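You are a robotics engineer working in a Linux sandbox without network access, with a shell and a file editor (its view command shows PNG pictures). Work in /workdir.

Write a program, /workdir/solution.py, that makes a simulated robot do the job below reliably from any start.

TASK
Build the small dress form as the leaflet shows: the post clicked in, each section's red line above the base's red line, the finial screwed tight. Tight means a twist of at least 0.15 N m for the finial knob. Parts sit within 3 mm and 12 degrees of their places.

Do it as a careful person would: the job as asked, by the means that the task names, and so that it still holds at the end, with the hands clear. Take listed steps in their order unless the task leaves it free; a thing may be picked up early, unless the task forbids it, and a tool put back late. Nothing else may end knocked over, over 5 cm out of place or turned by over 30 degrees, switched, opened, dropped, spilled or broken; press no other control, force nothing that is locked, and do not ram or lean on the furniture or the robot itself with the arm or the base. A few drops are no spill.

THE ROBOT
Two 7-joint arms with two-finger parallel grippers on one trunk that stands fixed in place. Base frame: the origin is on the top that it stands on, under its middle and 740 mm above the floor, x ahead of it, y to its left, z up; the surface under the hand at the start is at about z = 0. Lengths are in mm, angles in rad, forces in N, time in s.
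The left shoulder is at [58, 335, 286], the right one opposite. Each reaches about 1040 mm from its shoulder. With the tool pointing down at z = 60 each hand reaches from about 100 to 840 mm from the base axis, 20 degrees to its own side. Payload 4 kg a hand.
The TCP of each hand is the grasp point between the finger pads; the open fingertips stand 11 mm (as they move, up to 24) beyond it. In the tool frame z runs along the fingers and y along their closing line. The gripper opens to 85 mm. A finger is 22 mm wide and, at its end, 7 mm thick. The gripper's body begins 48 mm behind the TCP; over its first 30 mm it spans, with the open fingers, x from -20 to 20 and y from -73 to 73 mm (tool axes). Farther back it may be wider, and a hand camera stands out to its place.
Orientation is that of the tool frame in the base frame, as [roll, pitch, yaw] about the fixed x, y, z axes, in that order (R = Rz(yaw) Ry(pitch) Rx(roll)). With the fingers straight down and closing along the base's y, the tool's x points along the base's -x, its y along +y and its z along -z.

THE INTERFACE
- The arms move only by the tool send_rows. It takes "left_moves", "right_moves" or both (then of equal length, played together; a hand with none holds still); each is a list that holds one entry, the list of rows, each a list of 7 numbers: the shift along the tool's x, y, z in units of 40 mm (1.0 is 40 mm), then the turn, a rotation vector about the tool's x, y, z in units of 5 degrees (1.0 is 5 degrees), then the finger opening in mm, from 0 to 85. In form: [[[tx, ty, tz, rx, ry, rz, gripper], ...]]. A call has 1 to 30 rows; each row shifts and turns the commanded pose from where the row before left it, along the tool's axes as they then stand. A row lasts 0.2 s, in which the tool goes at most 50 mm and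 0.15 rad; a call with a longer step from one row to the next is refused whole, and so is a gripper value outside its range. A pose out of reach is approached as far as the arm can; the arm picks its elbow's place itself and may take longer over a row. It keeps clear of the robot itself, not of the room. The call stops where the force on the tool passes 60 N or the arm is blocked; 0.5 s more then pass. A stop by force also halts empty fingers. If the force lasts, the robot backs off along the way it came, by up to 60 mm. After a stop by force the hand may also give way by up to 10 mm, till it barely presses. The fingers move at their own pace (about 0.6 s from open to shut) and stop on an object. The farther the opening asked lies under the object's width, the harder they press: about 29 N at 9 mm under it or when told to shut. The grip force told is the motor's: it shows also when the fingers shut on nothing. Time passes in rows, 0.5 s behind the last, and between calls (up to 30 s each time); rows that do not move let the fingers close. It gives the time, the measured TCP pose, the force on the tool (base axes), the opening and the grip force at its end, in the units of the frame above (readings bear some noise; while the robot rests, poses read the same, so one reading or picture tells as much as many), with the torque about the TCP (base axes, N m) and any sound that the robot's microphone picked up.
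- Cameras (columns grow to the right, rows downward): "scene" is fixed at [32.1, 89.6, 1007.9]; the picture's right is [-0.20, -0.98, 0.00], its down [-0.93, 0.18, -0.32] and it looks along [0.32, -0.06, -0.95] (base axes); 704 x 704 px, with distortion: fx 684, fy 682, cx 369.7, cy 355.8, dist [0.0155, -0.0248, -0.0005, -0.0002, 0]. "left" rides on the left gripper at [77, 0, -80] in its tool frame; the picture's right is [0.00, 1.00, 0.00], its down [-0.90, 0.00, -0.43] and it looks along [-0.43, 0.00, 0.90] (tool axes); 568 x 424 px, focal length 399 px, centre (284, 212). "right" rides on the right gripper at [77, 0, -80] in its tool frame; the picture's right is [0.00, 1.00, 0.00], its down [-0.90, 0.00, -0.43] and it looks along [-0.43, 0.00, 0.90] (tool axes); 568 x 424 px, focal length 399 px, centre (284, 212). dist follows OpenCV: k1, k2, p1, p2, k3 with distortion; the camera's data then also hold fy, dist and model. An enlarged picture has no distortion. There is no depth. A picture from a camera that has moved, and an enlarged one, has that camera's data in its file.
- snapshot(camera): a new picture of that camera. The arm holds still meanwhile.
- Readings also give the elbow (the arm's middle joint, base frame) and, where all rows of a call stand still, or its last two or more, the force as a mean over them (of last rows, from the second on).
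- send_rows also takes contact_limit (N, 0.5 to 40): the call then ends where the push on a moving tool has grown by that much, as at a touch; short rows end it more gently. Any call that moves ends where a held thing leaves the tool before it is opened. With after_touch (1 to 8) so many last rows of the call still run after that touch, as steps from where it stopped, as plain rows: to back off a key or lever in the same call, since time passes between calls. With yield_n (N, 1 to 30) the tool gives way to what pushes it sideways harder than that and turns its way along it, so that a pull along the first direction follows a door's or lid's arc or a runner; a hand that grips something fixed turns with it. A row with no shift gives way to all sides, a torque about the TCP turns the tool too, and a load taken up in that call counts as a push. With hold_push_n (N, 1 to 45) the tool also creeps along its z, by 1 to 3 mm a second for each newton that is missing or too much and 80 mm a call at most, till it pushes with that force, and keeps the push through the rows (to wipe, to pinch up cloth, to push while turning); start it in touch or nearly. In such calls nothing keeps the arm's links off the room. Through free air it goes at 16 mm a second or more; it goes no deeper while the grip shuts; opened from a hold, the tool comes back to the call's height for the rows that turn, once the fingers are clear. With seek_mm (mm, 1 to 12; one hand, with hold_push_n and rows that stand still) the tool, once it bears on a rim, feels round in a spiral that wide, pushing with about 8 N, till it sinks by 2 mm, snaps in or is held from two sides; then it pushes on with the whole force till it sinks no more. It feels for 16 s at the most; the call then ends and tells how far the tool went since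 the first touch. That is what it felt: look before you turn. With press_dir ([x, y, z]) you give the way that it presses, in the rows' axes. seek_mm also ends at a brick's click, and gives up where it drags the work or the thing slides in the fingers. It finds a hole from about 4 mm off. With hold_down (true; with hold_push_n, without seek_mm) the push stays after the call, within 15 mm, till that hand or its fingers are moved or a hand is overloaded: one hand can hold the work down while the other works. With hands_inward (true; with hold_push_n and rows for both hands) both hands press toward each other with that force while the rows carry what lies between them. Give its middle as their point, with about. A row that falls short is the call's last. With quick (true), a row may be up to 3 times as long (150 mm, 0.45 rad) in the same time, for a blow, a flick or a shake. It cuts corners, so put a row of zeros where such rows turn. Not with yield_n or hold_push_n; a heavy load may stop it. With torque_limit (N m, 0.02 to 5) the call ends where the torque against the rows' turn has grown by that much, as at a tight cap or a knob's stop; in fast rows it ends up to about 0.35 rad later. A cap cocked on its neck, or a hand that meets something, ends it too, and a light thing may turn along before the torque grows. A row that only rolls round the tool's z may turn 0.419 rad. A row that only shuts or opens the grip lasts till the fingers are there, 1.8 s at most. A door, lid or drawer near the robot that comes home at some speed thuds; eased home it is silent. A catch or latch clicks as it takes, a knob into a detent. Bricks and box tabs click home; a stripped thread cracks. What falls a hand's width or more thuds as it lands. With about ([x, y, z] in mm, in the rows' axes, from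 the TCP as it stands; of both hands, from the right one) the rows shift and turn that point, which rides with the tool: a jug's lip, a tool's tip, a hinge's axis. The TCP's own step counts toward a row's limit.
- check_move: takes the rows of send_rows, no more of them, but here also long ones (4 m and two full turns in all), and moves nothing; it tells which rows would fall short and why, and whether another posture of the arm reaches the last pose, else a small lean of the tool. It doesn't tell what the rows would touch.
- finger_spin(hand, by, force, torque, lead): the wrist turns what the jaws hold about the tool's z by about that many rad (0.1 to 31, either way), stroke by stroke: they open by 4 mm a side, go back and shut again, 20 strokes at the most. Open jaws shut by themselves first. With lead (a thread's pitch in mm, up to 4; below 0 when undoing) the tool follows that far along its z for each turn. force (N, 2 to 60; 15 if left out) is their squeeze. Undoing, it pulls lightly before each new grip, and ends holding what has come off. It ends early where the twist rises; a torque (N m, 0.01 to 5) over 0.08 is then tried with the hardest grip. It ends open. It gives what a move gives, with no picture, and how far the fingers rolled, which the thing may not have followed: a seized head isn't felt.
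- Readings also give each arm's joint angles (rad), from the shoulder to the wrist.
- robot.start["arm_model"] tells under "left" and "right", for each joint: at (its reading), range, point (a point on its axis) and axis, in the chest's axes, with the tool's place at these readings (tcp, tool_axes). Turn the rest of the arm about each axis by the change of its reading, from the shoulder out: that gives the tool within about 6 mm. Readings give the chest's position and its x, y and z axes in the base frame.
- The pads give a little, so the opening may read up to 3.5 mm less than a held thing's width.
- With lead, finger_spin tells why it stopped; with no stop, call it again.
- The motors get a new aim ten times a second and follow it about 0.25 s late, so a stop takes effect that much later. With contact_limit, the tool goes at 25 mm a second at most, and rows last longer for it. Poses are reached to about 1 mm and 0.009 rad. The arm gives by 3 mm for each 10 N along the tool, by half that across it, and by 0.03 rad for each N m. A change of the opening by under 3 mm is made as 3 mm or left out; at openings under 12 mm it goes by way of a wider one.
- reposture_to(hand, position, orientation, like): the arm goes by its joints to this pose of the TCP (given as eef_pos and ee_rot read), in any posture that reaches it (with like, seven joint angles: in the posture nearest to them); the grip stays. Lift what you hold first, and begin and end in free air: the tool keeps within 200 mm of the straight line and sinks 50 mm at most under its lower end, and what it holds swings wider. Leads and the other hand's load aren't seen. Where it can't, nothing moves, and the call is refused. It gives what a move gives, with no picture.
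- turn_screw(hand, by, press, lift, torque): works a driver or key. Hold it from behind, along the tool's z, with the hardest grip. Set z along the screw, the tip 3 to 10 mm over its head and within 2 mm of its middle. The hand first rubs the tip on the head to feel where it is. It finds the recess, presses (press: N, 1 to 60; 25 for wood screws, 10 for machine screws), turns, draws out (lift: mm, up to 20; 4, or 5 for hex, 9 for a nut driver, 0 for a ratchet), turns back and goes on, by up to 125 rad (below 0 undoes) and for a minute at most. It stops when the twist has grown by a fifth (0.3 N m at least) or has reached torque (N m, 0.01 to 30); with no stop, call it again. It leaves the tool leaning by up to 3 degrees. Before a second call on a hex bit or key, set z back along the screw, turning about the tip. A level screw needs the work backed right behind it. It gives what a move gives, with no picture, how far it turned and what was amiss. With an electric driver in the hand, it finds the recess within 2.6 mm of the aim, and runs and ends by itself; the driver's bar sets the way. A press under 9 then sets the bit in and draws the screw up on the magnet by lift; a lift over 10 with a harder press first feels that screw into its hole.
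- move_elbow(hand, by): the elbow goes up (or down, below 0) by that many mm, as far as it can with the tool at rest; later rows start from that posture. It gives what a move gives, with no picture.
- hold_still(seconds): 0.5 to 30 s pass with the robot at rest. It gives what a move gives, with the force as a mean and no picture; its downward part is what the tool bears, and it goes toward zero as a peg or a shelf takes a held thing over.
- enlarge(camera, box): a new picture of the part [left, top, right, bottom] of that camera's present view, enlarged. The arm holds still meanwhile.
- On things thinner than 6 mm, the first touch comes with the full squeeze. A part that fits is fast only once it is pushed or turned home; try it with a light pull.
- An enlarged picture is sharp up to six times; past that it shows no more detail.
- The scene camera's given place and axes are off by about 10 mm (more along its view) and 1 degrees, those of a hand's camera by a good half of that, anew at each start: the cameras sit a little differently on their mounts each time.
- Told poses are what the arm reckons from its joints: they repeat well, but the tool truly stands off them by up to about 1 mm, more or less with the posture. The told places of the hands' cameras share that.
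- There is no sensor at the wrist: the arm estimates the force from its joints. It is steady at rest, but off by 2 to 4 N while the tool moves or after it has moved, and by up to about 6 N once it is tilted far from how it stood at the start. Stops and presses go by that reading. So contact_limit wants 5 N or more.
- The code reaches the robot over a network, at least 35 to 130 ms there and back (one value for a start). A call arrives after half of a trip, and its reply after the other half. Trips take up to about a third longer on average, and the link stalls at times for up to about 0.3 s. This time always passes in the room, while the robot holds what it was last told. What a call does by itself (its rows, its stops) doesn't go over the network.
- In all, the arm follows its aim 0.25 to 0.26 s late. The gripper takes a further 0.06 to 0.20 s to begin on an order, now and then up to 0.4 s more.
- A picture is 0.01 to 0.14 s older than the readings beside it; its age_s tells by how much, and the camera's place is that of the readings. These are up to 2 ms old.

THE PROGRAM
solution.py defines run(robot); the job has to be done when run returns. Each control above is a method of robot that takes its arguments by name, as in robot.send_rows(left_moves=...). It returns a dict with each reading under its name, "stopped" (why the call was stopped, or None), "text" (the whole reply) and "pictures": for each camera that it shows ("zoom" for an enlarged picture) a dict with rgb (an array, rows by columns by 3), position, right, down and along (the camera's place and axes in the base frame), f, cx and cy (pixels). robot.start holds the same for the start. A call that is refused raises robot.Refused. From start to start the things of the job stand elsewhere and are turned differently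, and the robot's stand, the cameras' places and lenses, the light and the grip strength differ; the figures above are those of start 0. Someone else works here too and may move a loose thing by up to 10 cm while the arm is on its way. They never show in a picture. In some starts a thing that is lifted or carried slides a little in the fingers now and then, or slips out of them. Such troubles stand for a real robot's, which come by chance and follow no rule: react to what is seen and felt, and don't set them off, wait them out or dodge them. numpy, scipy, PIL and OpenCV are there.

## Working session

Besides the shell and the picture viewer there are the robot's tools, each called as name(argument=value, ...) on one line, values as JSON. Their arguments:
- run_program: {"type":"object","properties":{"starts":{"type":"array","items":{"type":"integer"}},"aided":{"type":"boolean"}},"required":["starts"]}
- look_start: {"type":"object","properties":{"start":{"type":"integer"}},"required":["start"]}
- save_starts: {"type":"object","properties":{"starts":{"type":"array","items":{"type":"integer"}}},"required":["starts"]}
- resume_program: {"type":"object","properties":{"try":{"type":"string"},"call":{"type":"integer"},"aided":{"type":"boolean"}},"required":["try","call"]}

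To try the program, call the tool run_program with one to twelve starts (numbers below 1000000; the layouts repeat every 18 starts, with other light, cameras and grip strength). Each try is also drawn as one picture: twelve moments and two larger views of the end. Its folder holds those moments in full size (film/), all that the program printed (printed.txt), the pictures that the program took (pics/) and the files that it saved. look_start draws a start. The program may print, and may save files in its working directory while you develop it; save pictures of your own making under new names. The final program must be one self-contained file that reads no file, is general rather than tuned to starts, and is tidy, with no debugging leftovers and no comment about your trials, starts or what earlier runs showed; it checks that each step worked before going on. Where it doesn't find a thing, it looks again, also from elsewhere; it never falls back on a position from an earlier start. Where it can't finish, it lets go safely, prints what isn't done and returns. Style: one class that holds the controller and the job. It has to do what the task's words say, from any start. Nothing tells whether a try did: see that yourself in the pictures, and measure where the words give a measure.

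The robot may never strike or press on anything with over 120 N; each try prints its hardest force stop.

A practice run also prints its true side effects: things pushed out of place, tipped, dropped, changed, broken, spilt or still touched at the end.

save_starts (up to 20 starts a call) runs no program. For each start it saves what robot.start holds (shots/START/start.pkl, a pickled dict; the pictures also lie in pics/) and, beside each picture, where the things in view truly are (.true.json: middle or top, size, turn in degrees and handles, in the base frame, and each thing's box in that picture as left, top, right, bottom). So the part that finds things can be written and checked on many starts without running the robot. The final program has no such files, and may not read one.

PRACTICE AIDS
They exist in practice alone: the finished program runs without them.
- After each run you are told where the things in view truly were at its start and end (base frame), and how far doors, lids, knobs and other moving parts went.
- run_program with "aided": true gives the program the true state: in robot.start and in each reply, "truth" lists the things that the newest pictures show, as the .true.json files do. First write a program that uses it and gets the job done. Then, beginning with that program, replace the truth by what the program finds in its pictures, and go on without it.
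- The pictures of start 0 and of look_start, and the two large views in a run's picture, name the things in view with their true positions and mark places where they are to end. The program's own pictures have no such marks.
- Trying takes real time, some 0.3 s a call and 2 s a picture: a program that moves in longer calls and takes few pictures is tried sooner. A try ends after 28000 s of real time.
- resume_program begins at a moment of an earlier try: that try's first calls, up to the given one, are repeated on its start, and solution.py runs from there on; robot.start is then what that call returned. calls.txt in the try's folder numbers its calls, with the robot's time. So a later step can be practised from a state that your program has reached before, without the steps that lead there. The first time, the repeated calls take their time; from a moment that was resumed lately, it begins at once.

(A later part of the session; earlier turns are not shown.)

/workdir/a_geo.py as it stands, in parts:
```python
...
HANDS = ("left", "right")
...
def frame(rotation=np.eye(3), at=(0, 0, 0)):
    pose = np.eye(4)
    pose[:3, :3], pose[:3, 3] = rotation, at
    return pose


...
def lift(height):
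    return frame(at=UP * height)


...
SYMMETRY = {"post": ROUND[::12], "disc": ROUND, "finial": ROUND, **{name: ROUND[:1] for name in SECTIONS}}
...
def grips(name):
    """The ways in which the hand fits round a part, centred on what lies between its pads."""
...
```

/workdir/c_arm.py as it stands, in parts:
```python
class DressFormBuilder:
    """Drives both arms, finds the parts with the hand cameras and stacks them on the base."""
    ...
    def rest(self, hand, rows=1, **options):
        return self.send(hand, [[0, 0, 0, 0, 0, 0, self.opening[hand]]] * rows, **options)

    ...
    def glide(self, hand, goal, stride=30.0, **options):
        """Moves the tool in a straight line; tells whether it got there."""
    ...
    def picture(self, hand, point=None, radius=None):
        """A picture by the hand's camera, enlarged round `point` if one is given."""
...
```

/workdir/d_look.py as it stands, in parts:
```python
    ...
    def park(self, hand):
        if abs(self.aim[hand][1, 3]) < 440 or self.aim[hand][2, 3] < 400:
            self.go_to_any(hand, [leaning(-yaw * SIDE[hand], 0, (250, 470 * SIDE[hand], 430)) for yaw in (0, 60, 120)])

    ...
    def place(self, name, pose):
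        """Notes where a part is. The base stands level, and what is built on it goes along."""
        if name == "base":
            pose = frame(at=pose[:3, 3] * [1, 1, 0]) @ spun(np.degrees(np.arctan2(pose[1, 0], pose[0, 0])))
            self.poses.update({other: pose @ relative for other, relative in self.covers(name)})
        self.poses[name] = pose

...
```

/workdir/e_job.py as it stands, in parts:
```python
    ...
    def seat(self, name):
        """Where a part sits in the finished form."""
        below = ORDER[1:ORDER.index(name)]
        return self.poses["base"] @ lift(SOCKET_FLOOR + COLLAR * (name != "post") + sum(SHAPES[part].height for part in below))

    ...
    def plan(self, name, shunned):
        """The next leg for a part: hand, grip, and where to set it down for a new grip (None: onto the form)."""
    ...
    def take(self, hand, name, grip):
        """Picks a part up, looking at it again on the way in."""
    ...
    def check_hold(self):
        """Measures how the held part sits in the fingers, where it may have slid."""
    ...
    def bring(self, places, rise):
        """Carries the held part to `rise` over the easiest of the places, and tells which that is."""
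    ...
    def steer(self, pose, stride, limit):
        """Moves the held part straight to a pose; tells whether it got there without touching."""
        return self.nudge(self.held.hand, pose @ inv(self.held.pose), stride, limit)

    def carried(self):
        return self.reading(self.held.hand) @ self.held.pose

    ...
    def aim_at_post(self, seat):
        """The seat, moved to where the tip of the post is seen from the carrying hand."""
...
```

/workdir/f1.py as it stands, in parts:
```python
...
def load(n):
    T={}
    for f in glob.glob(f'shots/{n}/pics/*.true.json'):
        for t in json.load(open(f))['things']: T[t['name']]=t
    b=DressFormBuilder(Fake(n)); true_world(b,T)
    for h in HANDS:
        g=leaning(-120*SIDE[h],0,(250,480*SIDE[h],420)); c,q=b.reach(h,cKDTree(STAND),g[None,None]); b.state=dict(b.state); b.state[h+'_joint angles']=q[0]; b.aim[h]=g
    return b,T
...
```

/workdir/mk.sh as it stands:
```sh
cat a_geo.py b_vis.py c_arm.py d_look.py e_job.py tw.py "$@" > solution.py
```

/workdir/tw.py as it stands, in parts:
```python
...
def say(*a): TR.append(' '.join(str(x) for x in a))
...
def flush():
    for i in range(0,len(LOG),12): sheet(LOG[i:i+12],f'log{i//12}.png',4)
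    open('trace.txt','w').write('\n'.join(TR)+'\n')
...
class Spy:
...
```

```bash
cd /workdir; ls runs/025_start2 runs/025_start2/film | head -60; cat runs/025_start2/trace.txt | cut -c1-230 | sed -n 20,175p
```

```text
runs/025_start2:
calls.txt
film
film.png
log0.png
log1.png
log2.png
pics
printed.txt
solution.py
state.pkl
state_hip.pkl
state_post.pkl
state_waist.pkl
trace.txt

runs/025_start2/film:
00_0s.png
01_41s.png
02_79s.png
03_127s.png
04_198s.png
05_283s.png
06_395s.png
07_547s.png
08_756s.png
09_887s.png
10_1045s.png
11_1179s.png
    rec finial 3 0.36 [ 309.8 -417.4   16.5] tilt 23.1 yaw 13.8
    rec finial 3 0.78 [ 272.7 -293.9   22.1] tilt 91.2 yaw -107.8
   -> survey ['disc', 'finial', 'post']
[76 t134] install post
  plan right y90 L-45 [ 0.  9. 89.] w 13.6 None
[76 t134] take right post .
    jaws 31.6 31.2 0.1
    fit 0 take post 2 0.52 [ 0.33  3.44  2.32 -0.92  0.2  -0.42] [ 403.8 -295.6   30.4] tilt 89.4 yaw 6.0
    fit 1 take post 1 0.57 [ 0.21  0.89  0.01 -0.22  0.05 -0.81] [ 404.1 -295.6   31.3] tilt 89.2 yaw 6.1
    fit 2 take post 3 0.50 [ 0.07  0.06 -0.18 -0.05  0.03 -1.62] [ 403.9 -295.4   30.5] tilt 89.4 yaw 6.0
    fit 3 take post 1 0.54 [ 0.28  0.2  -0.48  0.39  0.03  0.93] [ 404.1 -294.9   30.5] tilt 89.7 yaw 6.1
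    fit 4 take post 4 0.45 [ 0.04 -0.44 -0.59 -0.12 -0.01 -0.69] [ 403.9 -294.8   30. ] tilt 89.2 yaw 6.0
    jaws 0 14.0 21.6
    fit 5 check_hold post 1 0.63 [ 0.41 -2.63 -1.64  0.58 -0.38  0.24] [ 402.8 -292.5   87. ] tilt 89.9 yaw 5.3
[91 t164] click_post
[91 t164] bring . 58.0
   -> bring .
    fit 6 check_hold post 1 0.64 [-0.33 -1.58 -0.62  0.16 -0.3  -0.2 ] [394.  -38.2 190.6] tilt 0.5 yaw 99.1
    fit 7 click_post base 2 0.60 [ 1.63 -2.29 -0.22 -0.   -0.03  0.39] [392.8 -36.8  13.8] tilt 0.0 yaw 99.9
    steer True [392.81 -36.76  42.78] [-0.45 -1.07 -0.61] [0.0, -1.0, -2.9]
    fit 8 check_hold post 1 0.67 [ 0.08 -0.49 -0.12  0.16  0.1   0.35] [393.1 -37.1 164.6] tilt 0.2 yaw 100.6
    steer True [392.81 -36.76  30.78] [-0.21 -1.15 -0.26] [2.0, 0.8, -2.2]
     ! 103 198.5 send_rows ['the right tool went since the first touch: [-1.3, -0.2, -1.6]']
    press (15,) {'seek_mm': 4} [392.7  -37.23   8.72] [5.3, -2.7, 6.4]
     ! 104 199.6 send_rows ['heard: snap']
    press (30,) {} [394.27 -37.44   3.36] [1.7, -6.8, 19.7]
    release [394.27 -37.44   3.36] [1.7, -6.8, 19.7]
    jaws 31.6 31.5 0.0
   -> click_post .
[106 t203] seated right post
    fit 9 seated post 2 0.50 [-0.52 -0.55 -0.2  -0.73 -0.22 -0.42] [393.3 -37.3 131.8] tilt 0.8 yaw 99.4
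   -> seated True
TRUE post [392.0, -39.0, 132.0] 101.0 0 want [392.8 -36.8 132. ] tilt 0.0 yaw 99.9
[110 t206] install hip
  plan right y180 L-45 [-8.  2. 29.] w 55.0 None
[110 t206] take right hip .
    jaws 79.0 79.2 0.1
    fit 10 take hip 2 0.53 [ 1.35  1.33  0.15 -0.31  0.72 -0.16] [232.3 348.9  32.3] tilt 0.1 yaw 146.2
    fit 11 take hip 1 0.65 [ 0.36  0.5   0.16  0.   -0.95  0.09] [231.8 348.7  32.4] tilt 1.0 yaw 146.3
    fit 12 take hip 3 0.47 [ 0.69  0.13 -0.42  0.09 -0.16 -0.05] [231.7 349.2  31.9] tilt 0.2 yaw 146.2
    fit 13 take hip 1 0.78 [-0.52  0.37  0.44 -0.16 -0.27  0.06] [231.9 348.6  32.3] tilt 0.5 yaw 146.2
    fit 14 take hip 4 0.49 [ 0.1   0.01 -0.02 -0.01  0.03 -0.24] [231.6 349.2  31.8] tilt 0.2 yaw 145.9
    jaws 0 50.8 20.7
    jaws 53.8 54.5 0.9
    fit 15 check_hold hip 1 0.79 [ 0.27  0.8   0.41 -0.38 -1.09  1.04] [231.2 348.3  92.4] tilt 1.0 yaw 146.8
[129 t235] thread hip
[129 t235] bring . 225.2
   -> bring .
    fit 16 aim_at_post post 2 0.61 [ 0.25  1.94  0.1   0.   -0.   -0.03] [390.9 -36.8 132.1] tilt 0.0 yaw 99.8
    fit 17 check_hold hip 1 0.75 [-0.12  0.04 -0.11 -0.01  0.19  0.04] [372.7 -40.2 303.3] tilt 0.3 yaw 99.8
    steer True [390.87 -36.85 274.  ] [ 0.23 -1.52 -0.96] [-1.1, 0.2, -0.2]
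    fit 18 check_hold hip 1 0.75 [-0.09 -0.01  0.12  0.02 -0.14 -0.02] [391.6 -36.9 296.1] tilt 0.2 yaw 99.8
    steer True [390.87 -36.85 257.  ] [-0.56 -1.46 -0.45] [1.5, -0.7, 0.7]
    steer True [390.87 -36.85 225.2 ] [-0.66 -1.66  0.95] [-0.3, 1.2, 0.8]
    steer True [390.87 -36.85  58.8 ] [-1.47  0.77  1.63] [3.0, -0.4, 1.7]
    release [389.07 -36.46  52.94] [3.0, 1.4, 3.4]
    jaws 79.0 78.8 0.2
   -> thread .
[146 t266] seated right hip
    fit 19 seated hip 2 0.70 [ 1.13  2.2   0.93 -0.02 -0.32  1.39] [390.5 -36.   77.2] tilt 0.3 yaw 101.3
   -> seated True
TRUE hip [389.0, -38.0, 77.0] 101.0 0 want [392.8 -36.8  76.3] tilt 0.0 yaw 99.9
[150 t269] install waist
  plan left y0 L-45 [ 0. -1. 29.] w 46.8 None
[152 t278] take left waist .
    jaws 70.8 71.2 0.1
    fit 20 take waist 2 0.52 [-0.87 -1.36  0.32 -1.02  0.13 -0.5 ] [444.4 197.5  32.1] tilt 0.4 yaw 61.3
    fit 21 take waist 1 0.70 [-0.01 -0.09 -0.1   0.02 -0.09 -0.06] [444.5 197.4  32. ] tilt 0.4 yaw 61.3
    fit 22 take waist 3 0.56 [-0.02 -0.03 -0.1  -0.   -0.12 -0.03] [444.4 197.4  32. ] tilt 0.4 yaw 61.3
    fit 23 take waist 1 0.67 [ 0.02 -0.35  0.34 -0.06  0.41  0.1 ] [444.7 197.3  32.3] tilt 0.6 yaw 61.4
    fit 24 take waist 4 0.55 [ 0.06 -0.01  0.03 -0.   -0.06 -0.08] [444.4 197.5  32. ] tilt 0.4 yaw 61.2
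    jaws 0 43.2 20.4
    jaws 46.2 46.5 1.5
    fit 25 check_hold waist 1 0.18 [-0.17  0.52  1.23  0.59 -1.58  0.19] [443.8 197.8  93. ] tilt 1.8 yaw 61.4
[168 t297] thread waist
[168 t297] bring . 180.2
PRINT waist: the way on is barred; trying again
[168 t297] recover left waist
[168 t297] put_back
    release [445.59 199.85  -3.24] [-2.8, -1.3, 2.9]
    jaws 70.8 70.8 0.1
    jaws 70.8 70.8 0.0
[174 t308] search ['base'] [393. -37.   0.]
[174 t308] survey [393. -37.] 0 ['base']
   -> survey []
[178 t318] survey [393. -37.] 90.0 ['base']
   -> survey []
[181 t326] survey (270, -60) 90 ['base']
   -> survey []
[183 t329] survey (270, 60) -90 ['base']
   -> survey []
[188 t336] survey (310, -240) 0 ['base']
   -> survey []
[192 t344] survey (310, 240) 0 ['base']
   -> survey []
[195 t349] survey (400, -330) 0 ['base']
   -> survey []
[198 t354] survey (400, 330) 0 ['base']
    rec base 1 0.7 [387.9 -35.3  15.4] tilt 0.4 yaw 99.4
   -> survey ['base']
[202 t359] search ['waist'] [445. 197.  10.]
[202 t359] survey [420. 197.] 0 ['waist', 'bust', 'shoulder']
    rec waist 3 0.36 [242.4 214.9  28.8] tilt 177.1 yaw -136.6
    rec bust 3 0.68 [243.3 214.3  29.9] tilt 0.5 yaw -136.9
    rec shoulder 3 0.49 [243.5 214.5  26.7] tilt 179.4 yaw 43.2
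    rec waist 3 0.7 [443.4 198.6  31.9] tilt 0.8 yaw 63.6
    rec shoulder 3 0.59 [417.7 324.5  33.9] tilt 0.6 yaw -112.4
   -> survey ['waist', 'bust', 'shoulder']
  plan left y0 L-45 [ 0. -1. 29.] w 46.8 None
[218 t378] take left waist .
    jaws 70.8 70.8 0.1
    fit 26 take waist 2 0.38 [-1.68 -1.4   0.44 -0.89  0.91 -0.98] [443.9 196.5  32.3] tilt 0.8 yaw 62.7
    fit 27 take waist 1 0.69 [ 0.45 -0.36 -0.49 -0.22 -0.67  0.15] [444.4 196.7  31.8] tilt 0.4 yaw 62.8
    fit 28 take waist 3 0.44 [ 0.48 -0.32 -0.56 -0.18 -0.65  0.4 ] [444.4 196.8  31.7] tilt 0.3 yaw 63.1
    fit 29 take waist 1 0.69 [ 0.25 -0.19  0.38 -0.11  0.44  0.06] [444.7 196.9  32.1] tilt 0.7 yaw 63.1
    fit 30 take waist 4 0.48 [ 0.2  -0.03  0.07 -0.04 -0.1  -0.09] [444.5 196.9  31.8] tilt 0.4 yaw 63.0
    jaws 0 43.2 20.9
    jaws 46.2 46.8 0.8
    fit 31 check_hold waist 1 0.22 [-0.95  0.55  0.86 -1.25 -0.11 -0.83] [444.4 196.7  93.3] tilt 1.6 yaw 62.3
[234 t408] thread waist
[234 t408] bring . 180.2
     ! 236 412.9 reposture_to ['heard: thud']
   -> bring .
    fit 32 aim_at_post post 2 0.45 [-4.28 -2.24  0.98 -0.   -0.01 -0.  ] [390.8 -39.1 133. ] tilt 0.0 yaw 99.4
    fit 33 check_hold waist 1 0.05 [ 0.21  0.74 -0.4  -0.23  1.31  0.42] [406.7 -31.  302.3] tilt 1.6 yaw 99.8
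    steer True [390.8  -39.08 274.  ] [0.37 0.44 1.18] [-2.0, 0.9, -2.7]
    fit 34 check_hold waist 1 0.02 [ 0.17  0.16 -0.2  -0.31 -0.05  0.11] [390.9 -39.1 296.8] tilt 0.4 yaw 99.6
PRINT waist: it does not sit in the fingers as it should; trying again
[244 t420] recover left waist
[244 t420] put_back
    release [448.45 197.46   5.88] [-2.9, 0.8, 0.1]
    jaws 70.8 71.2 0.1
    jaws 70.8 71.2 0.0
[251 t437] search ['base'] [388. -35.   0.]
[251 t437] survey [388. -35.] 0 ['base']
   -> survey []
[255 t448] survey [388. -35.] 90.0 ['base']
   -> survey []
[258 t456] survey (270, -60) 90 ['base']
   -> survey []
[260 t458] survey (270, 60) -90 ['base']
   -> survey []
[265 t466] survey (310, -240) 0 ['base']
   -> survey []
[269 t473] survey (310, 240) 0 ['base']
    rec base 1 0.73 [388.2 -37.5  13.6] tilt 0.3 yaw 99.1
   -> survey ['base']
[273 t479] search ['waist'] [445. 197.   9.]
[273 t479] survey [420. 197.] 0 ['waist', 'bust', 'shoulder']
    rec waist 3 0.7 [490.5  33.8  22.2] tilt 179.1 yaw 59.8
    rec bust 3 0.47 [489.8  33.9  23. ] tilt 2.8 yaw 60.9
    rec shoulder 3 0.47 [490.5  33.2  19.5] tilt 177.8 yaw 60.3
    rec waist 3 0.43 [244.4 214.8  30.3] tilt 178.1 yaw 41.2
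    rec bust 3 0.68 [244.4 214.6  30. ] tilt 0.4 yaw -137.4
    rec shoulder 3 0.53 [244.6 214.6  27.1] tilt 179.5 yaw 42.6
    rec shoulder 3 0.62 [418.8 325.3  33.4] tilt 0.4 yaw -112.4
```

View /workdir/runs/025_start2/log2.png

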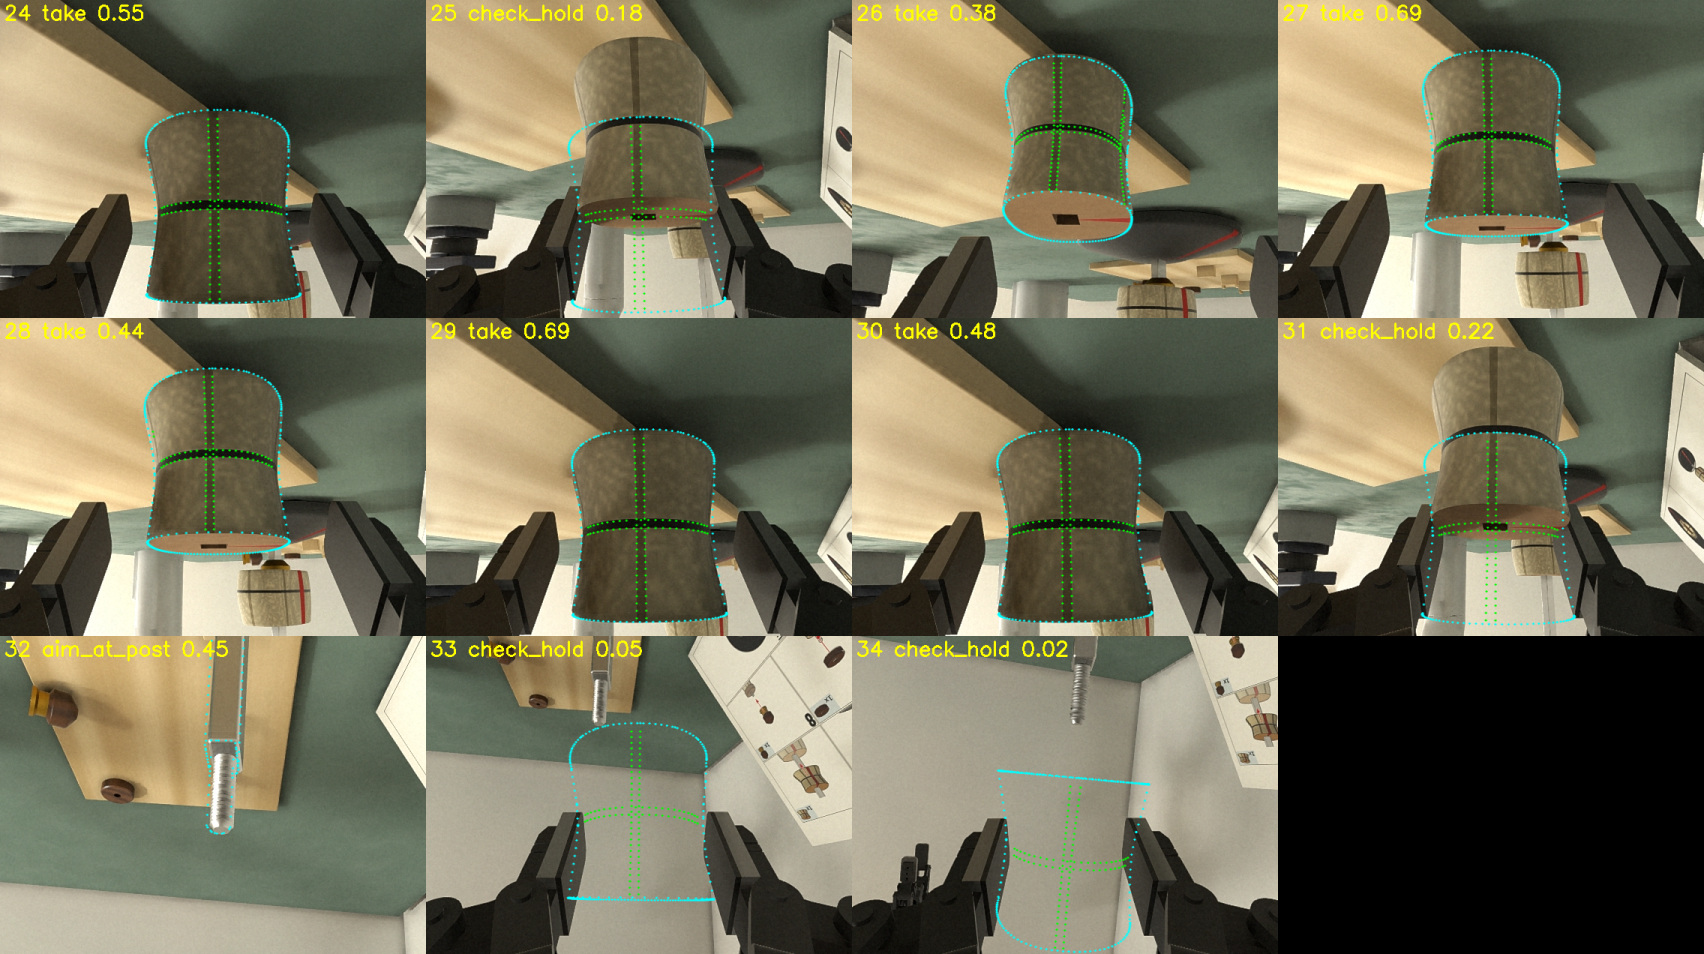

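```bash
cd /workdir; cat runs/025_start2/printed.txt | head -30; sed -n 160,172p runs/025_start2/calls.txt | cut -c1-300; ls runs/025_start2/pics | head -150 | tr '\n' ' '
```

```text
160 289.0 s send_rows
161 289.1 s enlarge
162 291.2 s send_rows
163 291.3 s enlarge
164 292.3 s send_rows
165 294.0 s send_rows
166 295.0 s send_rows
167 296.7 s send_rows
168 296.8 s enlarge
169 298.5 s reposture_to
170 303.1 s send_rows
171 304.2 s send_rows
172 306.0 s send_rows
000_left.json 000_left.png 000_right.json 000_right.png 000_scene.json 000_scene.png 009_left.json 009_left.png 014_right.json 014_right.png 017_right.json 017_right.png 018_zoom.json 018_zoom.png 022_zoom.json 022_zoom.png 025_zoom.json 025_zoom.png 027_zoom.json 027_zoom.png 030_zoom.json 030_zoom.png 032_zoom.json 032_zoom.png 035_zoom.json 035_zoom.png 042_zoom.json 042_zoom.png 044_zoom.json 044_zoom.png 047_zoom.json 047_zoom.png 049_zoom.json 049_zoom.png 052_zoom.json 052_zoom.png 054_zoom.json 054_zoom.png 057_left.json 057_left.png 058_zoom.json 058_zoom.png 059_zoom.json 059_zoom.png 060_zoom.json 060_zoom.png 061_zoom.json 061_zoom.png 064_left.json 064_left.png 065_zoom.json 065_zoom.png 066_zoom.json 066_zoom.png 067_zoom.json 067_zoom.png 068_zoom.json 068_zoom.png 071_left.json 071_left.png 072_zoom.json 072_zoom.png 073_zoom.json 073_zoom.png 074_zoom.json 074_zoom.png 075_zoom.json 075_zoom.png 080_right.json 080_right.png 081_zoom.json 081_zoom.png 082_zoom.json 082_zoom.png 083_zoom.json 083_zoom.png 086_right.json 086_right.png 087_zoom.json 087_zoom.png 088_zoom.json 088_zoom.png 089_zoom.json 089_zoom.png 092_right.json 092_right.png 093_zoom.json 093_zoom.png 094_zoom.json 094_zoom.png 095_zoom.json 095_zoom.png 100_zoom.json 100_zoom.png 103_zoom.json 103_zoom.png 106_zoom.json 106_zoom.png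 108_zoom.json 108_zoom.png 113_zoom.json 113_zoom.png 118_zoom.json 118_zoom.png 120_zoom.json 120_zoom.png 122_zoom.json 122_zoom.png 124_zoom.json 124_zoom.png 132_zoom.json 132_zoom.png 134_zoom.json 134_zoom.png 143_zoom.json 143_zoom.png 145_zoom.json 145_zoom.png 148_zoom.json 148_zoom.png 150_zoom.json 150_zoom.png 156_zoom.json 156_zoom.png 161_zoom.json 161_zoom.png 163_zoom.json 163_zoom.png 164_zoom.json 164_zoom.png 166_zoom.json 166_zoom.png 177_zoom.json 177_zoom.png 179_zoom.json 179_zoom.png 186_zoom.json 186_zoom.png 188_zoom.json 188_zoom.png 191_zoom.json 191_zoom.png 193_zoom.json 193_zoom.png 198_zoom.json 198_zoom.png 210_right.json 210_right.png 213_right.json 213_right.png 
```

```bash
cd /workdir; grep -n "def thread" -A48 d_job.py | head -90; ls runs | head -40 | tr '\n' ' '; for f in e3.py e4.py e5.py e6.py; do echo "== $f"; head -c 900 $f; done
```

```text
227:    def thread(self, name):
228-        hand, entry = self.held.hand, self.entry(name)
229-        seat = self.bring(self.seat(name) @ SYMMETRY[name], entry + 25)
230-        self.check_hold(2)
231-        seat = frame(at=self.find_post(hand)) @ seat
232-        self.steer(lift(entry + 25) @ seat)
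233-        self.steer(lift(entry + 3) @ seat, 5, contact_limit=8)
234-        self.picture(hand)
235-        brief(self, hand, "over")
236-        if name == "finial":
237-            return self.screw(seat)
238-        for attempt in range(4):
239-            self.steer(lift(max(0, entry - 28)) @ seat, 1.5, contact_limit=6)
240-            brief(self, hand, "down")
241-            now = self.aim[hand] @ self.held.pose
242-            print("   height over seat", now[2, 3] - seat[2, 3], "entry", entry)
243-            if now[2, 3] - seat[2, 3] < max(0, entry - 28) + 3:
244-                break
245-            self.press(8, seek_mm=3)
246-            now = self.aim[hand] @ self.held.pose
247-            seat = frame(at=(now - seat)[:3, 3] * [1, 1, 0]) @ seat
248-            if now[2, 3] - seat[2, 3] < max(0, entry - 28) + 3:
249-                break
250-        if now[2, 3] - seat[2, 3] > 6:
251-            self.steer(lift(5) @ seat, 4, contact_limit=12)
252-            brief(self, hand, "slid")
253-        self.steer(lift(-4) @ seat, 1, contact_limit=7)
254-        brief(self, hand, "seated")
255-        print("   height over seat", (self.aim[hand] @ self.held.pose)[2, 3] - seat[2, 3])
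256-        self.release()
257-        self.poses[name] = self.seat(name)
258-        self.picture(hand)
259-
260-    def screw(self, seat):
261-        hand = self.held.hand
262-        self.steer(lift(-3) @ seat, 0.7, contact_limit=5)
263-        brief(self, hand, "touch")
264-        print("   height over seat", (self.aim[hand] @ self.held.pose)[2, 3] - seat[2, 3])
265-        self.picture(hand, seat[:3, 3] + 10 * UP, 40)
002_start1 003_start5 004_start0 005_start0 006_start10 007_start2 008_start11 009_start0 010_start0 011_start0 012_start0 013_start0 014_start0 015_start0 016_start0 017_start0 018_start0 019_start0 020_start0 021_start0 022_start108 022_start109 022_start110 022_start111 022_start112 022_start113 022_start114 022_start115 022_start116 022_start117 022_start118 022_start119 023_start0 023_start14 023_start3 023_start8 024_start1 024_start11 024_start13 024_start3 == e3.py
def run(robot):
    b=DressFormBuilder(robot); T={t['name']:t for t in robot.start['truth']}
    try:
        for h in HANDS: b.glide(h,lift(max(0,420-b.aim[h][2,3]))@b.aim[h])
        import json,glob
        true_world(b,T)
        for h in HANDS: b.park(h); brief(b,h,'park')
        for h in HANDS: b.calibrate(h); b.park(h)
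        h,i,place=b.plan('post',[])
        print(b.take(h,'post',grips('post')[i])); b.click_post(); b.park(h); save(b)
    finally: flush()
== e4.py
def run(robot):
    b=DressFormBuilder(SimpleNamespace(start={**pickle.load(open('/workdir/shots/0/start.pkl','rb')),**robot.start})); b.robot=robot
    st=pickle.load(open('/workdir/runs/009_start0/state.pkl','rb')); st.pop('aim'); vars(b).update(st)
    b.poses['base'][:2,3]=397.3,9.1
    b.poses['post']=b.seat('post')
    try:
        for name in (*SECTIONS,'disc','finial'):
            for k in range(3):
                h,i,place=b.plan(name,[])
                b.park(HANDS[h=='left'])
                print(b.take(h,name,grips(name)[i]))
                if place is None: b.thread(name); break
                b.stand(place)
        save(b)
    finally: flush()
== e5.py
def run(robot):
    b=boot(robot,'/workdir/runs/017_start0/state.pkl'); h='left'; b.opening[h]=38.7
    def yaw(): return np.degrees(b.state[h+'_ee_rot'][2])
    def tr():
        r=robot.snapshot(camera=h)
        return [(t['name'][:8],t['yaw']) for t in r['truth'] if any(k in t['name'] for k in('finial','form base','post','hip'))]
    print(tr())
    for tq in (0.2,0.25,0.3,0.35,0.4,0.5,0.7,1.0,1.5):
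        b.note(robot.finger_spin(hand=h,by=1.5,force=15,torque=tq,lead=1.0)); print(tq,tr())
== e6.py
def run(robot):
    import json,glob
    b=DressFormBuilder(robot); T={t['name']:t for t in robot.start['truth']}
    D=dict(views=[]); rng=np.random.default_rng(1)
    def snap(h):
        r=robot.snapshot(camera=h)
        for t in r.get('truth',[]): T[t['name']]=t
    try:
        for h in HANDS: b.glide(h,lift(max(0,420-b.aim[h][2,3]))@b.aim[h])
        b.room=np.array([(570,y,z) for y in range(-900,900,20) for z in range(0,1000,20)]+[(x,y,280) for y in range(-900,900,20) for x in range(0,600,20)],float)
        for h in HANDS: b.park(h)
        for h in HANDS:
            print(b.go_to_any(h,[b.view(np.array([330,230*SIDE[h],0]),0,25,620)])); snap(h); brief(b,h); b.park(h)
        true_world(b,T); D['T']=T
        for h in HANDS: b.calibrate(h); b.park(h)
        D['mounts']=b.mounts; D['base']=b.poses['base']
        for h in HANDS:
            s=SIDE[h]
            for yaw,lean,d 
```

```bash
cd /workdir; sed -n 120,135p runs/025_start2/calls.txt | cut -c1-200; grep -n "" runs/025_start4/trace.txt | cut -c1-200 | sed -n 20,135p
```

```text
120 224.1 s send_rows
121 226.4 s send_rows
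122 226.5 s enlarge
123 228.6 s send_rows
124 228.7 s enlarge
125 229.7 s send_rows
126 231.3 s send_rows
127 232.6 s send_rows
128 234.6 s send_rows
129 234.6 s enlarge
130 237.8 s reposture_to
131 239.8 s reposture_to
132 240.8 s reposture_to
133 241.8 s send_rows
134 242.0 s enlarge
135 243.2 s send_rows
20:    rec finial 3 0.37 [ 217.5 -182.9   10.1] tilt 19.8 yaw 88.6
21:    rec finial 3 0.81 [ 453.2 -384.7   12.9] tilt 93.3 yaw -23.3
22:   -> survey ['disc', 'finial', 'post']
23:[76 t135] install post
24:  plan right y90 L-45 [ 0.  9. 89.] w 13.6 None
25:[76 t135] take right post .
26:    jaws 31.6 31.1 0.0
27:    fit 0 take post 2 0.43 [ 0.07  0.67  1.29 -0.22  0.21  0.14] [ 321.7 -331.    26.7] tilt 89.9 yaw -9.9
28:    fit 1 take post 1 0.41 [-0.13  1.97  0.63 -0.46  0.01 -0.28] [ 321.5 -331.6   28.7] tilt 89.5 yaw -9.8
29:    fit 2 take post 3 0.40 [-0.02  0.49  0.1  -0.11 -0.02 -0.09] [ 321.7 -331.1   27.2] tilt 89.8 yaw -9.9
30:    fit 3 take post 1 0.49 [ 0.34 -0.11 -0.09  0.61  0.1  -0.08] [ 322.  -331.1   26.9] tilt 90.4 yaw -9.8
31:    fit 4 take post 4 0.41 [ 0.11 -1.16 -0.77  0.14  0.03 -1.63] [ 321.9 -330.4   26. ] tilt 89.9 yaw -9.9
32:    jaws 0 14.0 26.9
33:    fit 5 check_hold post 1 0.60 [ 0.4  -1.96 -0.94  0.76 -0.07  0.24] [ 322.1 -330.5   84. ] tilt 90.6 yaw -9.6
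34:[94 t170] click_post
35:[94 t170] bring . 58.0
36:     ! refused reposture_to it found no way there; nothing moved
37:     ! refused reposture_to it found no way there; nothing moved
38:   -> bring .
39:    fit 6 check_hold post 1 0.55 [ 0.14 -1.46 -0.35  0.56  0.12 -0.  ] [357.4 -32.9 190.8] tilt 0.5 yaw 78.3
40:    fit 7 click_post base 2 0.66 [ 1.2   2.25  0.58 -0.    0.01 -0.04] [357.9 -33.6  14.6] tilt 0.0 yaw -101.5
41:    steer True [357.93 -33.58  43.58] [-0.71  0.21  0.37] [-0.3, 2.2, -5.4]
42:    fit 8 check_hold post 1 0.60 [-0.17 -0.69 -0.3  -0.05 -0.18 -0.06] [358.7 -34.2 165.9] tilt 0.2 yaw 78.5
43:    steer True [357.93 -33.58  31.58] [-0.4   0.91 -0.2 ] [-1.4, 0.3, -4.0]
44:     ! 110 206.2 send_rows ['the right tool went since the first touch: [0.1, 0.7, -1.5]']
45:    press (15,) {'seek_mm': 4} [357.44 -32.16  25.75] [-2.7, -0.9, 4.9]
46:    fit 9 check_hold post 1 0.58 [-0.33 -0.4   1.4   0.86 -0.14  0.15] [358.9 -31.8 189. ] tilt 1.0 yaw 78.0
47:    fit 10 click_post base 2 0.63 [ 0.33  0.32  0.59 -0.   -0.01 -0.01] [358.2 -34.   14.6] tilt 0.0 yaw -101.5
48:    steer True [358.18 -33.97  43.59] [-1.02  1.17 -0.05] [-0.1, -0.6, -5.9]
49:    fit 11 check_hold post 1 0.58 [-0.18 -0.2   0.26  0.72 -0.19 -0.07] [358.2 -34.8 166.2] tilt 1.1 yaw 78.4
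50:    steer True [358.18 -33.97  31.59] [-0.46  1.23 -0.1 ] [-0.2, 2.3, -6.8]
51:     ! 120 231.9 send_rows ['the right tool went since the first touch: [0.4, -0.5, -1.5]']
52:    press (15,) {'seek_mm': 4} [358.62 -34.11  25.94] [-1.0, 2.3, 2.4]
53:    fit 12 check_hold post 1 0.44 [ 0.22 -1.05  0.77  0.63  0.   -1.42] [360.1 -34.1 189.5] tilt 0.6 yaw 77.7
54:    fit 13 click_post base 2 0.64 [-0.14  0.47  0.32 -0.   -0.01 -0.  ] [358.7 -33.9  14.3] tilt 0.0 yaw -101.5
55:    steer True [358.66 -33.92  43.32] [-0.37  0.93 -0.19] [0.9, 0.3, -6.0]
56:    fit 14 check_hold post 1 0.59 [-0.05  0.17  0.22  0.46  0.   -0.7 ] [359.1 -33.9 165.2] tilt 0.8 yaw 78.0
57:    steer True [358.66 -33.92  31.32] [ 0.03  1.02 -0.69] [0.6, 0.3, -5.8]
58:     ! 130 246.0 send_rows ['the right tool went since the first touch: [0.5, -0.6, -15.0]', 'stopped in row 3 (right hand): it sank and bears again, or is held from two sides; the commanded pose i
59:    press (15,) {'seek_mm': 4} [361.   -32.97  11.3 ] [1.7, 2.5, -1.6]
60:     ! 131 247.2 send_rows ['heard: snap']
61:    press (30,) {} [363.16 -32.91   4.56] [0.1, 3.8, 15.4]
62:    release [363.16 -32.91   4.56] [0.1, 3.8, 15.4]
63:    jaws 31.6 31.5 0.0
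64:   -> click_post .
65:[133 t251] seated right post
66:    fit 15 seated post 2 0.32 [ 0.1   1.81 -0.16 -0.32  0.29 -0.71] [360.5 -34.5 131.8] tilt 0.4 yaw -102.2
67:   -> seated True
68:TRUE post [356.0, -33.0, 132.0] 79.0 0 want [358.7 -33.9 132. ] tilt 0.0 yaw -101.5
69:[137 t253] install hip
70:  plan right y180 L-30 [-16.   2.  29.] w 55.0 None
71:[137 t253] take right hip .
72:    jaws 79.0 78.8 0.1
73:    fit 16 take hip 2 0.60 [ 1.5  -1.39 -0.46 -0.36 -0.28 -0.24] [206.1 289.7  31.2] tilt 0.3 yaw 80.3
74:    fit 17 take hip 1 0.74 [-0.14 -0.06  0.73 -0.03 -0.04 -0.09] [206.2 289.5  31.9] tilt 0.4 yaw 80.2
75:    fit 18 take hip 3 0.52 [-0.3  -0.    0.26  0.12  0.18  0.01] [206.1 289.4  31.4] tilt 0.2 yaw 80.3
76:    fit 19 take hip 1 0.76 [ 0.22  0.23 -0.05 -0.14  0.21 -0.05] [205.9 289.6  31.4] tilt 0.1 yaw 80.2
77:    fit 20 take hip 4 0.54 [ 0.02  0.07 -0.01 -0.05  0.15 -0.04] [206.  289.4  31.4] tilt 0.0 yaw 80.2
78:    jaws 0 50.4 26.3
79:    jaws 53.4 54.2 1.0
80:    fit 21 check_hold hip 1 0.79 [ 1.15  0.45 -0.87  0.08 -0.07  0.01] [205.8 290.   90.9] tilt 0.3 yaw 80.2
81:[154 t280] thread hip
82:[154 t280] bring . 225.2
83:   -> bring .
84:    fit 22 aim_at_post post 2 0.50 [ 1.14 -1.62 -0.52  0.01  0.   -0.05] [356.8 -34.7 131.5] tilt 0.0 yaw -101.6
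85:    fit 23 check_hold hip 1 0.81 [-0.2   0.14  0.01 -0.04  0.    0.01] [378.6 -38.6 303.6] tilt 0.4 yaw -101.5
86:    steer True [356.83 -34.71 274.  ] [ 0.15  1.53 -0.43] [1.6, 0.9, -3.5]
87:    fit 24 check_hold hip 1 0.82 [ 0.02  0.01  0.   -0.01 -0.01  0.01] [357.  -33.8 296. ] tilt 0.3 yaw -101.5
88:    steer True [356.83 -34.71 257.  ] [ 0.26  0.61 -0.03] [1.3, 1.8, -2.3]
89:    steer True [356.83 -34.71 225.2 ] [-0.44  0.41 -1.03] [1.6, 2.0, -1.4]
90:    steer True [356.83 -34.71  58.8 ] [ 0.28  1.44 -0.22] [0.7, 1.8, -1.5]
91:    release [357.81 -32.58  50.38] [0.9, 2.5, 0.4]
92:    jaws 79.0 79.4 0.1
93:   -> thread .
94:[171 t315] seated right hip
95:    fit 25 seated hip 2 0.70 [ 1.26 -1.47 -0.11 -0.14  0.07  0.52] [357.  -34.9  76.2] tilt 0.2 yaw -101.0
96:   -> seated True
97:TRUE hip [358.0, -32.0, 77.0] -101.0 0 want [358.7 -33.9  76.3] tilt 0.0 yaw -101.5
98:[175 t317] install waist
99:  plan right y180 L0 [-0. -1. 29.] w 46.3 [380.  156.   31.5] tilt 0.0 yaw -150.0
100:[175 t317] take right waist .
101:    jaws 70.3 70.3 0.0
102:    fit 26 take waist 2 0.52 [ 2.61  2.08 -0.96 -0.47  0.43 -0.3 ] [370.2 162.5  30.7] tilt 0.4 yaw -99.6
103:    fit 27 take waist 1 0.61 [-0.02  0.08  0.2   0.37 -0.03  0.25] [370.3 162.6  30.9] tilt 0.3 yaw -99.4
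104:    fit 28 take waist 3 0.54 [-0.02  0.04  0.12  0.16 -0.03  0.13] [370.2 162.6  30.8] tilt 0.3 yaw -99.5
105:    fit 29 take waist 1 0.59 [ 0.15  0.41 -0.17  0.4   0.12  0.28] [370.6 162.3  30.6] tilt 0.6 yaw -99.2
106:    fit 30 take waist 4 0.53 [ 0.04  0.18 -0.03  0.34 -0.01  0.15] [370.4 162.5  30.7] tilt 0.4 yaw -99.3
107:    jaws 0 41.6 25.8
108:    jaws 44.6 45.8 2.5
109:    fit 31 check_hold waist 1 0.65 [ 0.27  0.18  0.59 -0.67 -0.13 -0.08] [369.6 162.1  91.7] tilt 0.4 yaw -99.5
110:[191 t343] stand .
111:[191 t343] bring . 60
112:   -> bring .
113:    fit 32 check_hold waist 1 0.59 [ 0.08  0.   -0.14  0.06 -0.06  0.01] [380.  155.7  92.8] tilt 0.3 yaw -149.9
114:    steer True [380. 156.  14.] [-0.08 -0.12 -0.23] [0.5, 1.1, -0.9]
115:     ! 195 352.9 send_rows ["stopped in row 12 (right hand): the force on the tool changed by as much as was asked; the commanded pose now lies on the row's line, as far along as the tool got"]
116:     ! 197 355.9 send_rows ["stopped in row 8 (right hand): the force on the tool changed by as much as was asked; the commanded pose now lies on the row's line, as far along as the tool got"]
117:    steer False [380. 156.   4.] [0.27 0.51 3.67] [0.1, -0.1, 1.0]
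118:    release [380.27 156.51   7.67] [0.1, -0.1, 1.0]
119:    jaws 70.3 70.7 0.1
120:  plan right y0 L-45 [ 0. -1. 29.] w 46.8 None
121:[199 t359] take right waist .
122:    jaws 70.8 70.7 0.2
123:    fit 33 take waist 2 0.64 [-3.13 -0.4   1.82 -0.06 -0.09 -0.6 ] [382.7 158.5  32. ] tilt 0.1 yaw -150.5
124:    fit 34 take waist 1 0.71 [-0.29 -0.07 -0.28  0.07 -0.02  0.07] [382.9 158.7  31.7] tilt 0.2 yaw -150.4
125:    fit 35 take waist 3 0.63 [-0.23  0.01 -0.16  0.04  0.   -0.05] [382.9 158.6  31.8] tilt 0.1 yaw -150.5
126:    fit 36 take waist 1 0.62 [ 0.02 -0.36  0.29  0.11  0.54  0.16] [382.7 158.9  32.1] tilt 0.6 yaw -150.4
127:    fit 37 take waist 4 0.59 [ 0.01 -0.03  0.01 -0.03 -0.01 -0.04] [382.9 158.6  31.8] tilt 0.1 yaw -150.6
128:    jaws 0 41.3 26.0
129:    jaws 44.3 45.1 2.6
130:    fit 38 check_hold waist 1 0.73 [-0.48 -0.41  1.3  -0.77  1.97  0.56] [382.5 160.   93.7] tilt 2.2 yaw -150.1
131:[217 t386] thread waist
132:[217 t386] bring . 180.2
133:   -> bring .
134:    fit 39 aim_at_post post 2 0.57 [-1.67 -2.31  0.27  0.   -0.   -0.16] [356.7 -31.8 132.3] tilt 0.0 yaw -101.7
135:    fit 40 check_hold waist 1 0.73 [-0.01 -0.18  0.18 -0.04  0.44  0.33] [338.1 -29.6 303.2] tilt 0.6 yaw -101.2
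```

```bash
cd /workdir; cat >> tw.py <<'EOF'
def boot(robot,n,st):
    r=Spy(robot); r.start={**pickle.load(open(f'/workdir/shots/{n%18}/start.pkl','rb')),**robot.start}
    b=DressFormBuilder(r); vars(b).update(pickle.load(open('/workdir/runs/'+st,'rb'))); return r,b
EOF
ls shots | tr '\n' ' '
cat > e9.py <<'EOF'
def run(robot):
    import traceback
    r,b=boot(robot,4,'025_start4/state_hip.pkl')
    try:
        b.place('base',frame(at=(-2,1,0))@b.poses['base'])
        h,i,pl=b.plan('hip',[]); b.park(HANDS[h=='left']); g=grips('hip')[i]
        J=DressFormBuilder.jaws
        def jaws(s,hand,o):
            w=J(s,hand,o); say('jaws',round(o,1),w,s.state[hand+'_finger_force']); return w
        def hook(s,hand,o):
            if o==0:
                DressFormBuilder.jaws=jaws
                w=s.jaws(hand,0)
                for d in (1,2,2.5): s.jaws(hand,w+d); s.jaws(hand,0)
                for d in (1,1.5,2,2.5): s.jaws(hand,w+8); s.jaws(hand,w+d)
                s.jaws(hand,w+8); w=s.jaws(hand,0)
                DressFormBuilder.jaws=lambda s,hand,o: w
                return w
            return J(s,hand,o)
        DressFormBuilder.jaws=hook
        b.take(h,'hip',g); DressFormBuilder.jaws=jaws
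        entry=b.entry('hip'); seat=b.bring(b.seat('hip')@SYMMETRY['hip'],entry+25); seat=b.aim_at_post(seat); b.check_hold()
        b.steer(lift(entry+3)@seat,4,8)
        for k in range(14):
            ok=b.glide(h,lift(-3)@b.aim[h],1,contact_limit=15); b.rest(h,3)
            say(ok,(b.carried()[2,3]).round(1),b.state[h+'_force'],b.state[h+'_width'],b.state[h+'_finger_force'])
            if not ok: break
        b.picture(h)
    except Exception: say(traceback.format_exc())
    finally: flush()
EOF
sh mk.sh e9.py
```

```text
0 1 10 11 12 13 14 15 16 17 2 3 4 5 6 7 8 9 
```

resume_program(try="025_start4", call=137, aided=true)

```text
start 4: the program ran to its end; ended at 319 s after 39 calls; force stops 0; side effects: form hip is still touched; picture: runs/026_start4/film.png
truly, at the start (base frame, mm): dress form base middle [356.0, -33.0, 14.0], turned -102.0 degrees; hip section middle [203.0, 288.0, 32.0], turned 80.0 degrees; waist section middle [369.0, 165.0, 32.0], turned -99.0 degrees; bust section middle [194.0, 169.0, 29.0], turned -178.0 degrees; shoulder section middle [402.0, 292.0, 33.0], turned -7.0 degrees; neck disc middle [218.0, -180.0, 14.0], turned -25.0 degrees; form post middle [321.0, -329.0, 27.0], turned -10.0 degrees; finial knob middle [452.0, -384.0, 14.0], turned 23.0 degrees; dress form leaflet middle [568.0, -55.0, 133.0], turned -89.0 degrees; torso parts board middle [307.0, 227.0, 5.0], turned -84.0 degrees; post parts board middle [277.0, -321.0, 14.0], turned -100.0 degrees; blue sample shorts middle [299.0, 493.0, 31.0], its own corners (two of the hem, then the upper outer ends) [[258.0, 453.0, 1.0], [385.0, 481.0, 2.0], [349.0, 530.0, 2.0], [214.0, 540.0, 1.0]], the middle of its top edge [303.0, 601.0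, 4.0], 23% lying open
truly, at the end (base frame, mm): dress form base middle [356.0, -34.0, 14.0], turned -102.0 degrees; hip section middle [379.0, -33.0, 303.0], turned -99.0 degrees; waist section middle [369.0, 165.0, 31.0], turned -99.0 degrees; bust section middle [194.0, 169.0, 29.0], turned -178.0 degrees; shoulder section middle [402.0, 292.0, 33.0], turned -7.0 degrees; neck disc middle [218.0, -180.0, 14.0], turned -25.0 degrees; form post middle [370.0, 91.0, 52.0], turned -68.0 degrees; finial knob middle [452.0, -384.0, 14.0], turned 23.0 degrees; dress form leaflet middle [568.0, -55.0, 133.0], turned -89.0 degrees; torso parts board middle [307.0, 227.0, 5.0], turned -84.0 degrees; blue sample shorts middle [299.0, 493.0, 31.0], its own corners (two of the hem, then the upper outer ends) [[258.0, 453.0, 1.0], [385.0, 481.0, 2.0], [349.0, 530.0, 2.0], [214.0, 540.0, 1.0]], the middle of its top edge [303.0, 601.0, 4.0], 23% lying open; post parts board middle [277.0, -321.0, 14.0], turned -100.0 degrees
```

```bash
cd /workdir; cat runs/026_start4/trace.txt | cut -c1-220; cat runs/026_start4/calls.txt | head -5
```

```text
jaws 0 50.4 26.6
jaws 51.4 53.5 4.6
jaws 0 50.8 25.6
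jaws 52.4 53.9 2.5
jaws 0 50.8 25.3
jaws 52.9 53.9 2.4
jaws 0 50.8 26.0
jaws 58.4 59.1 0.1
jaws 51.4 53.5 3.8
jaws 58.4 58.4 0.0
jaws 51.9 53.5 2.8
jaws 58.4 58.8 0.1
jaws 52.4 53.9 2.8
jaws 58.4 58.8 0.0
jaws 52.9 53.9 2.0
jaws 58.4 58.8 0.1
jaws 0 50.8 25.7
Traceback (most recent call last):
  File "solution.py", line 1402, in run
    entry=b.entry('hip'); seat=b.bring(b.seat('hip')@SYMMETRY['hip'],entry+25); seat=b.aim_at_post(seat); b.check_hold()
                                                                                     ~~~~~~~~~~~~~^^^^^^
  File "solution.py", line 1170, in aim_at_post
    raise Mishap("the post is no longer where it was")
<run_path>.Mishap: the post is no longer where it was

1 1.4 s send_rows
2 3.0 s send_rows
3 7.0 s reposture_to
4 12.1 s reposture_to
5 17.2 s reposture_to
```

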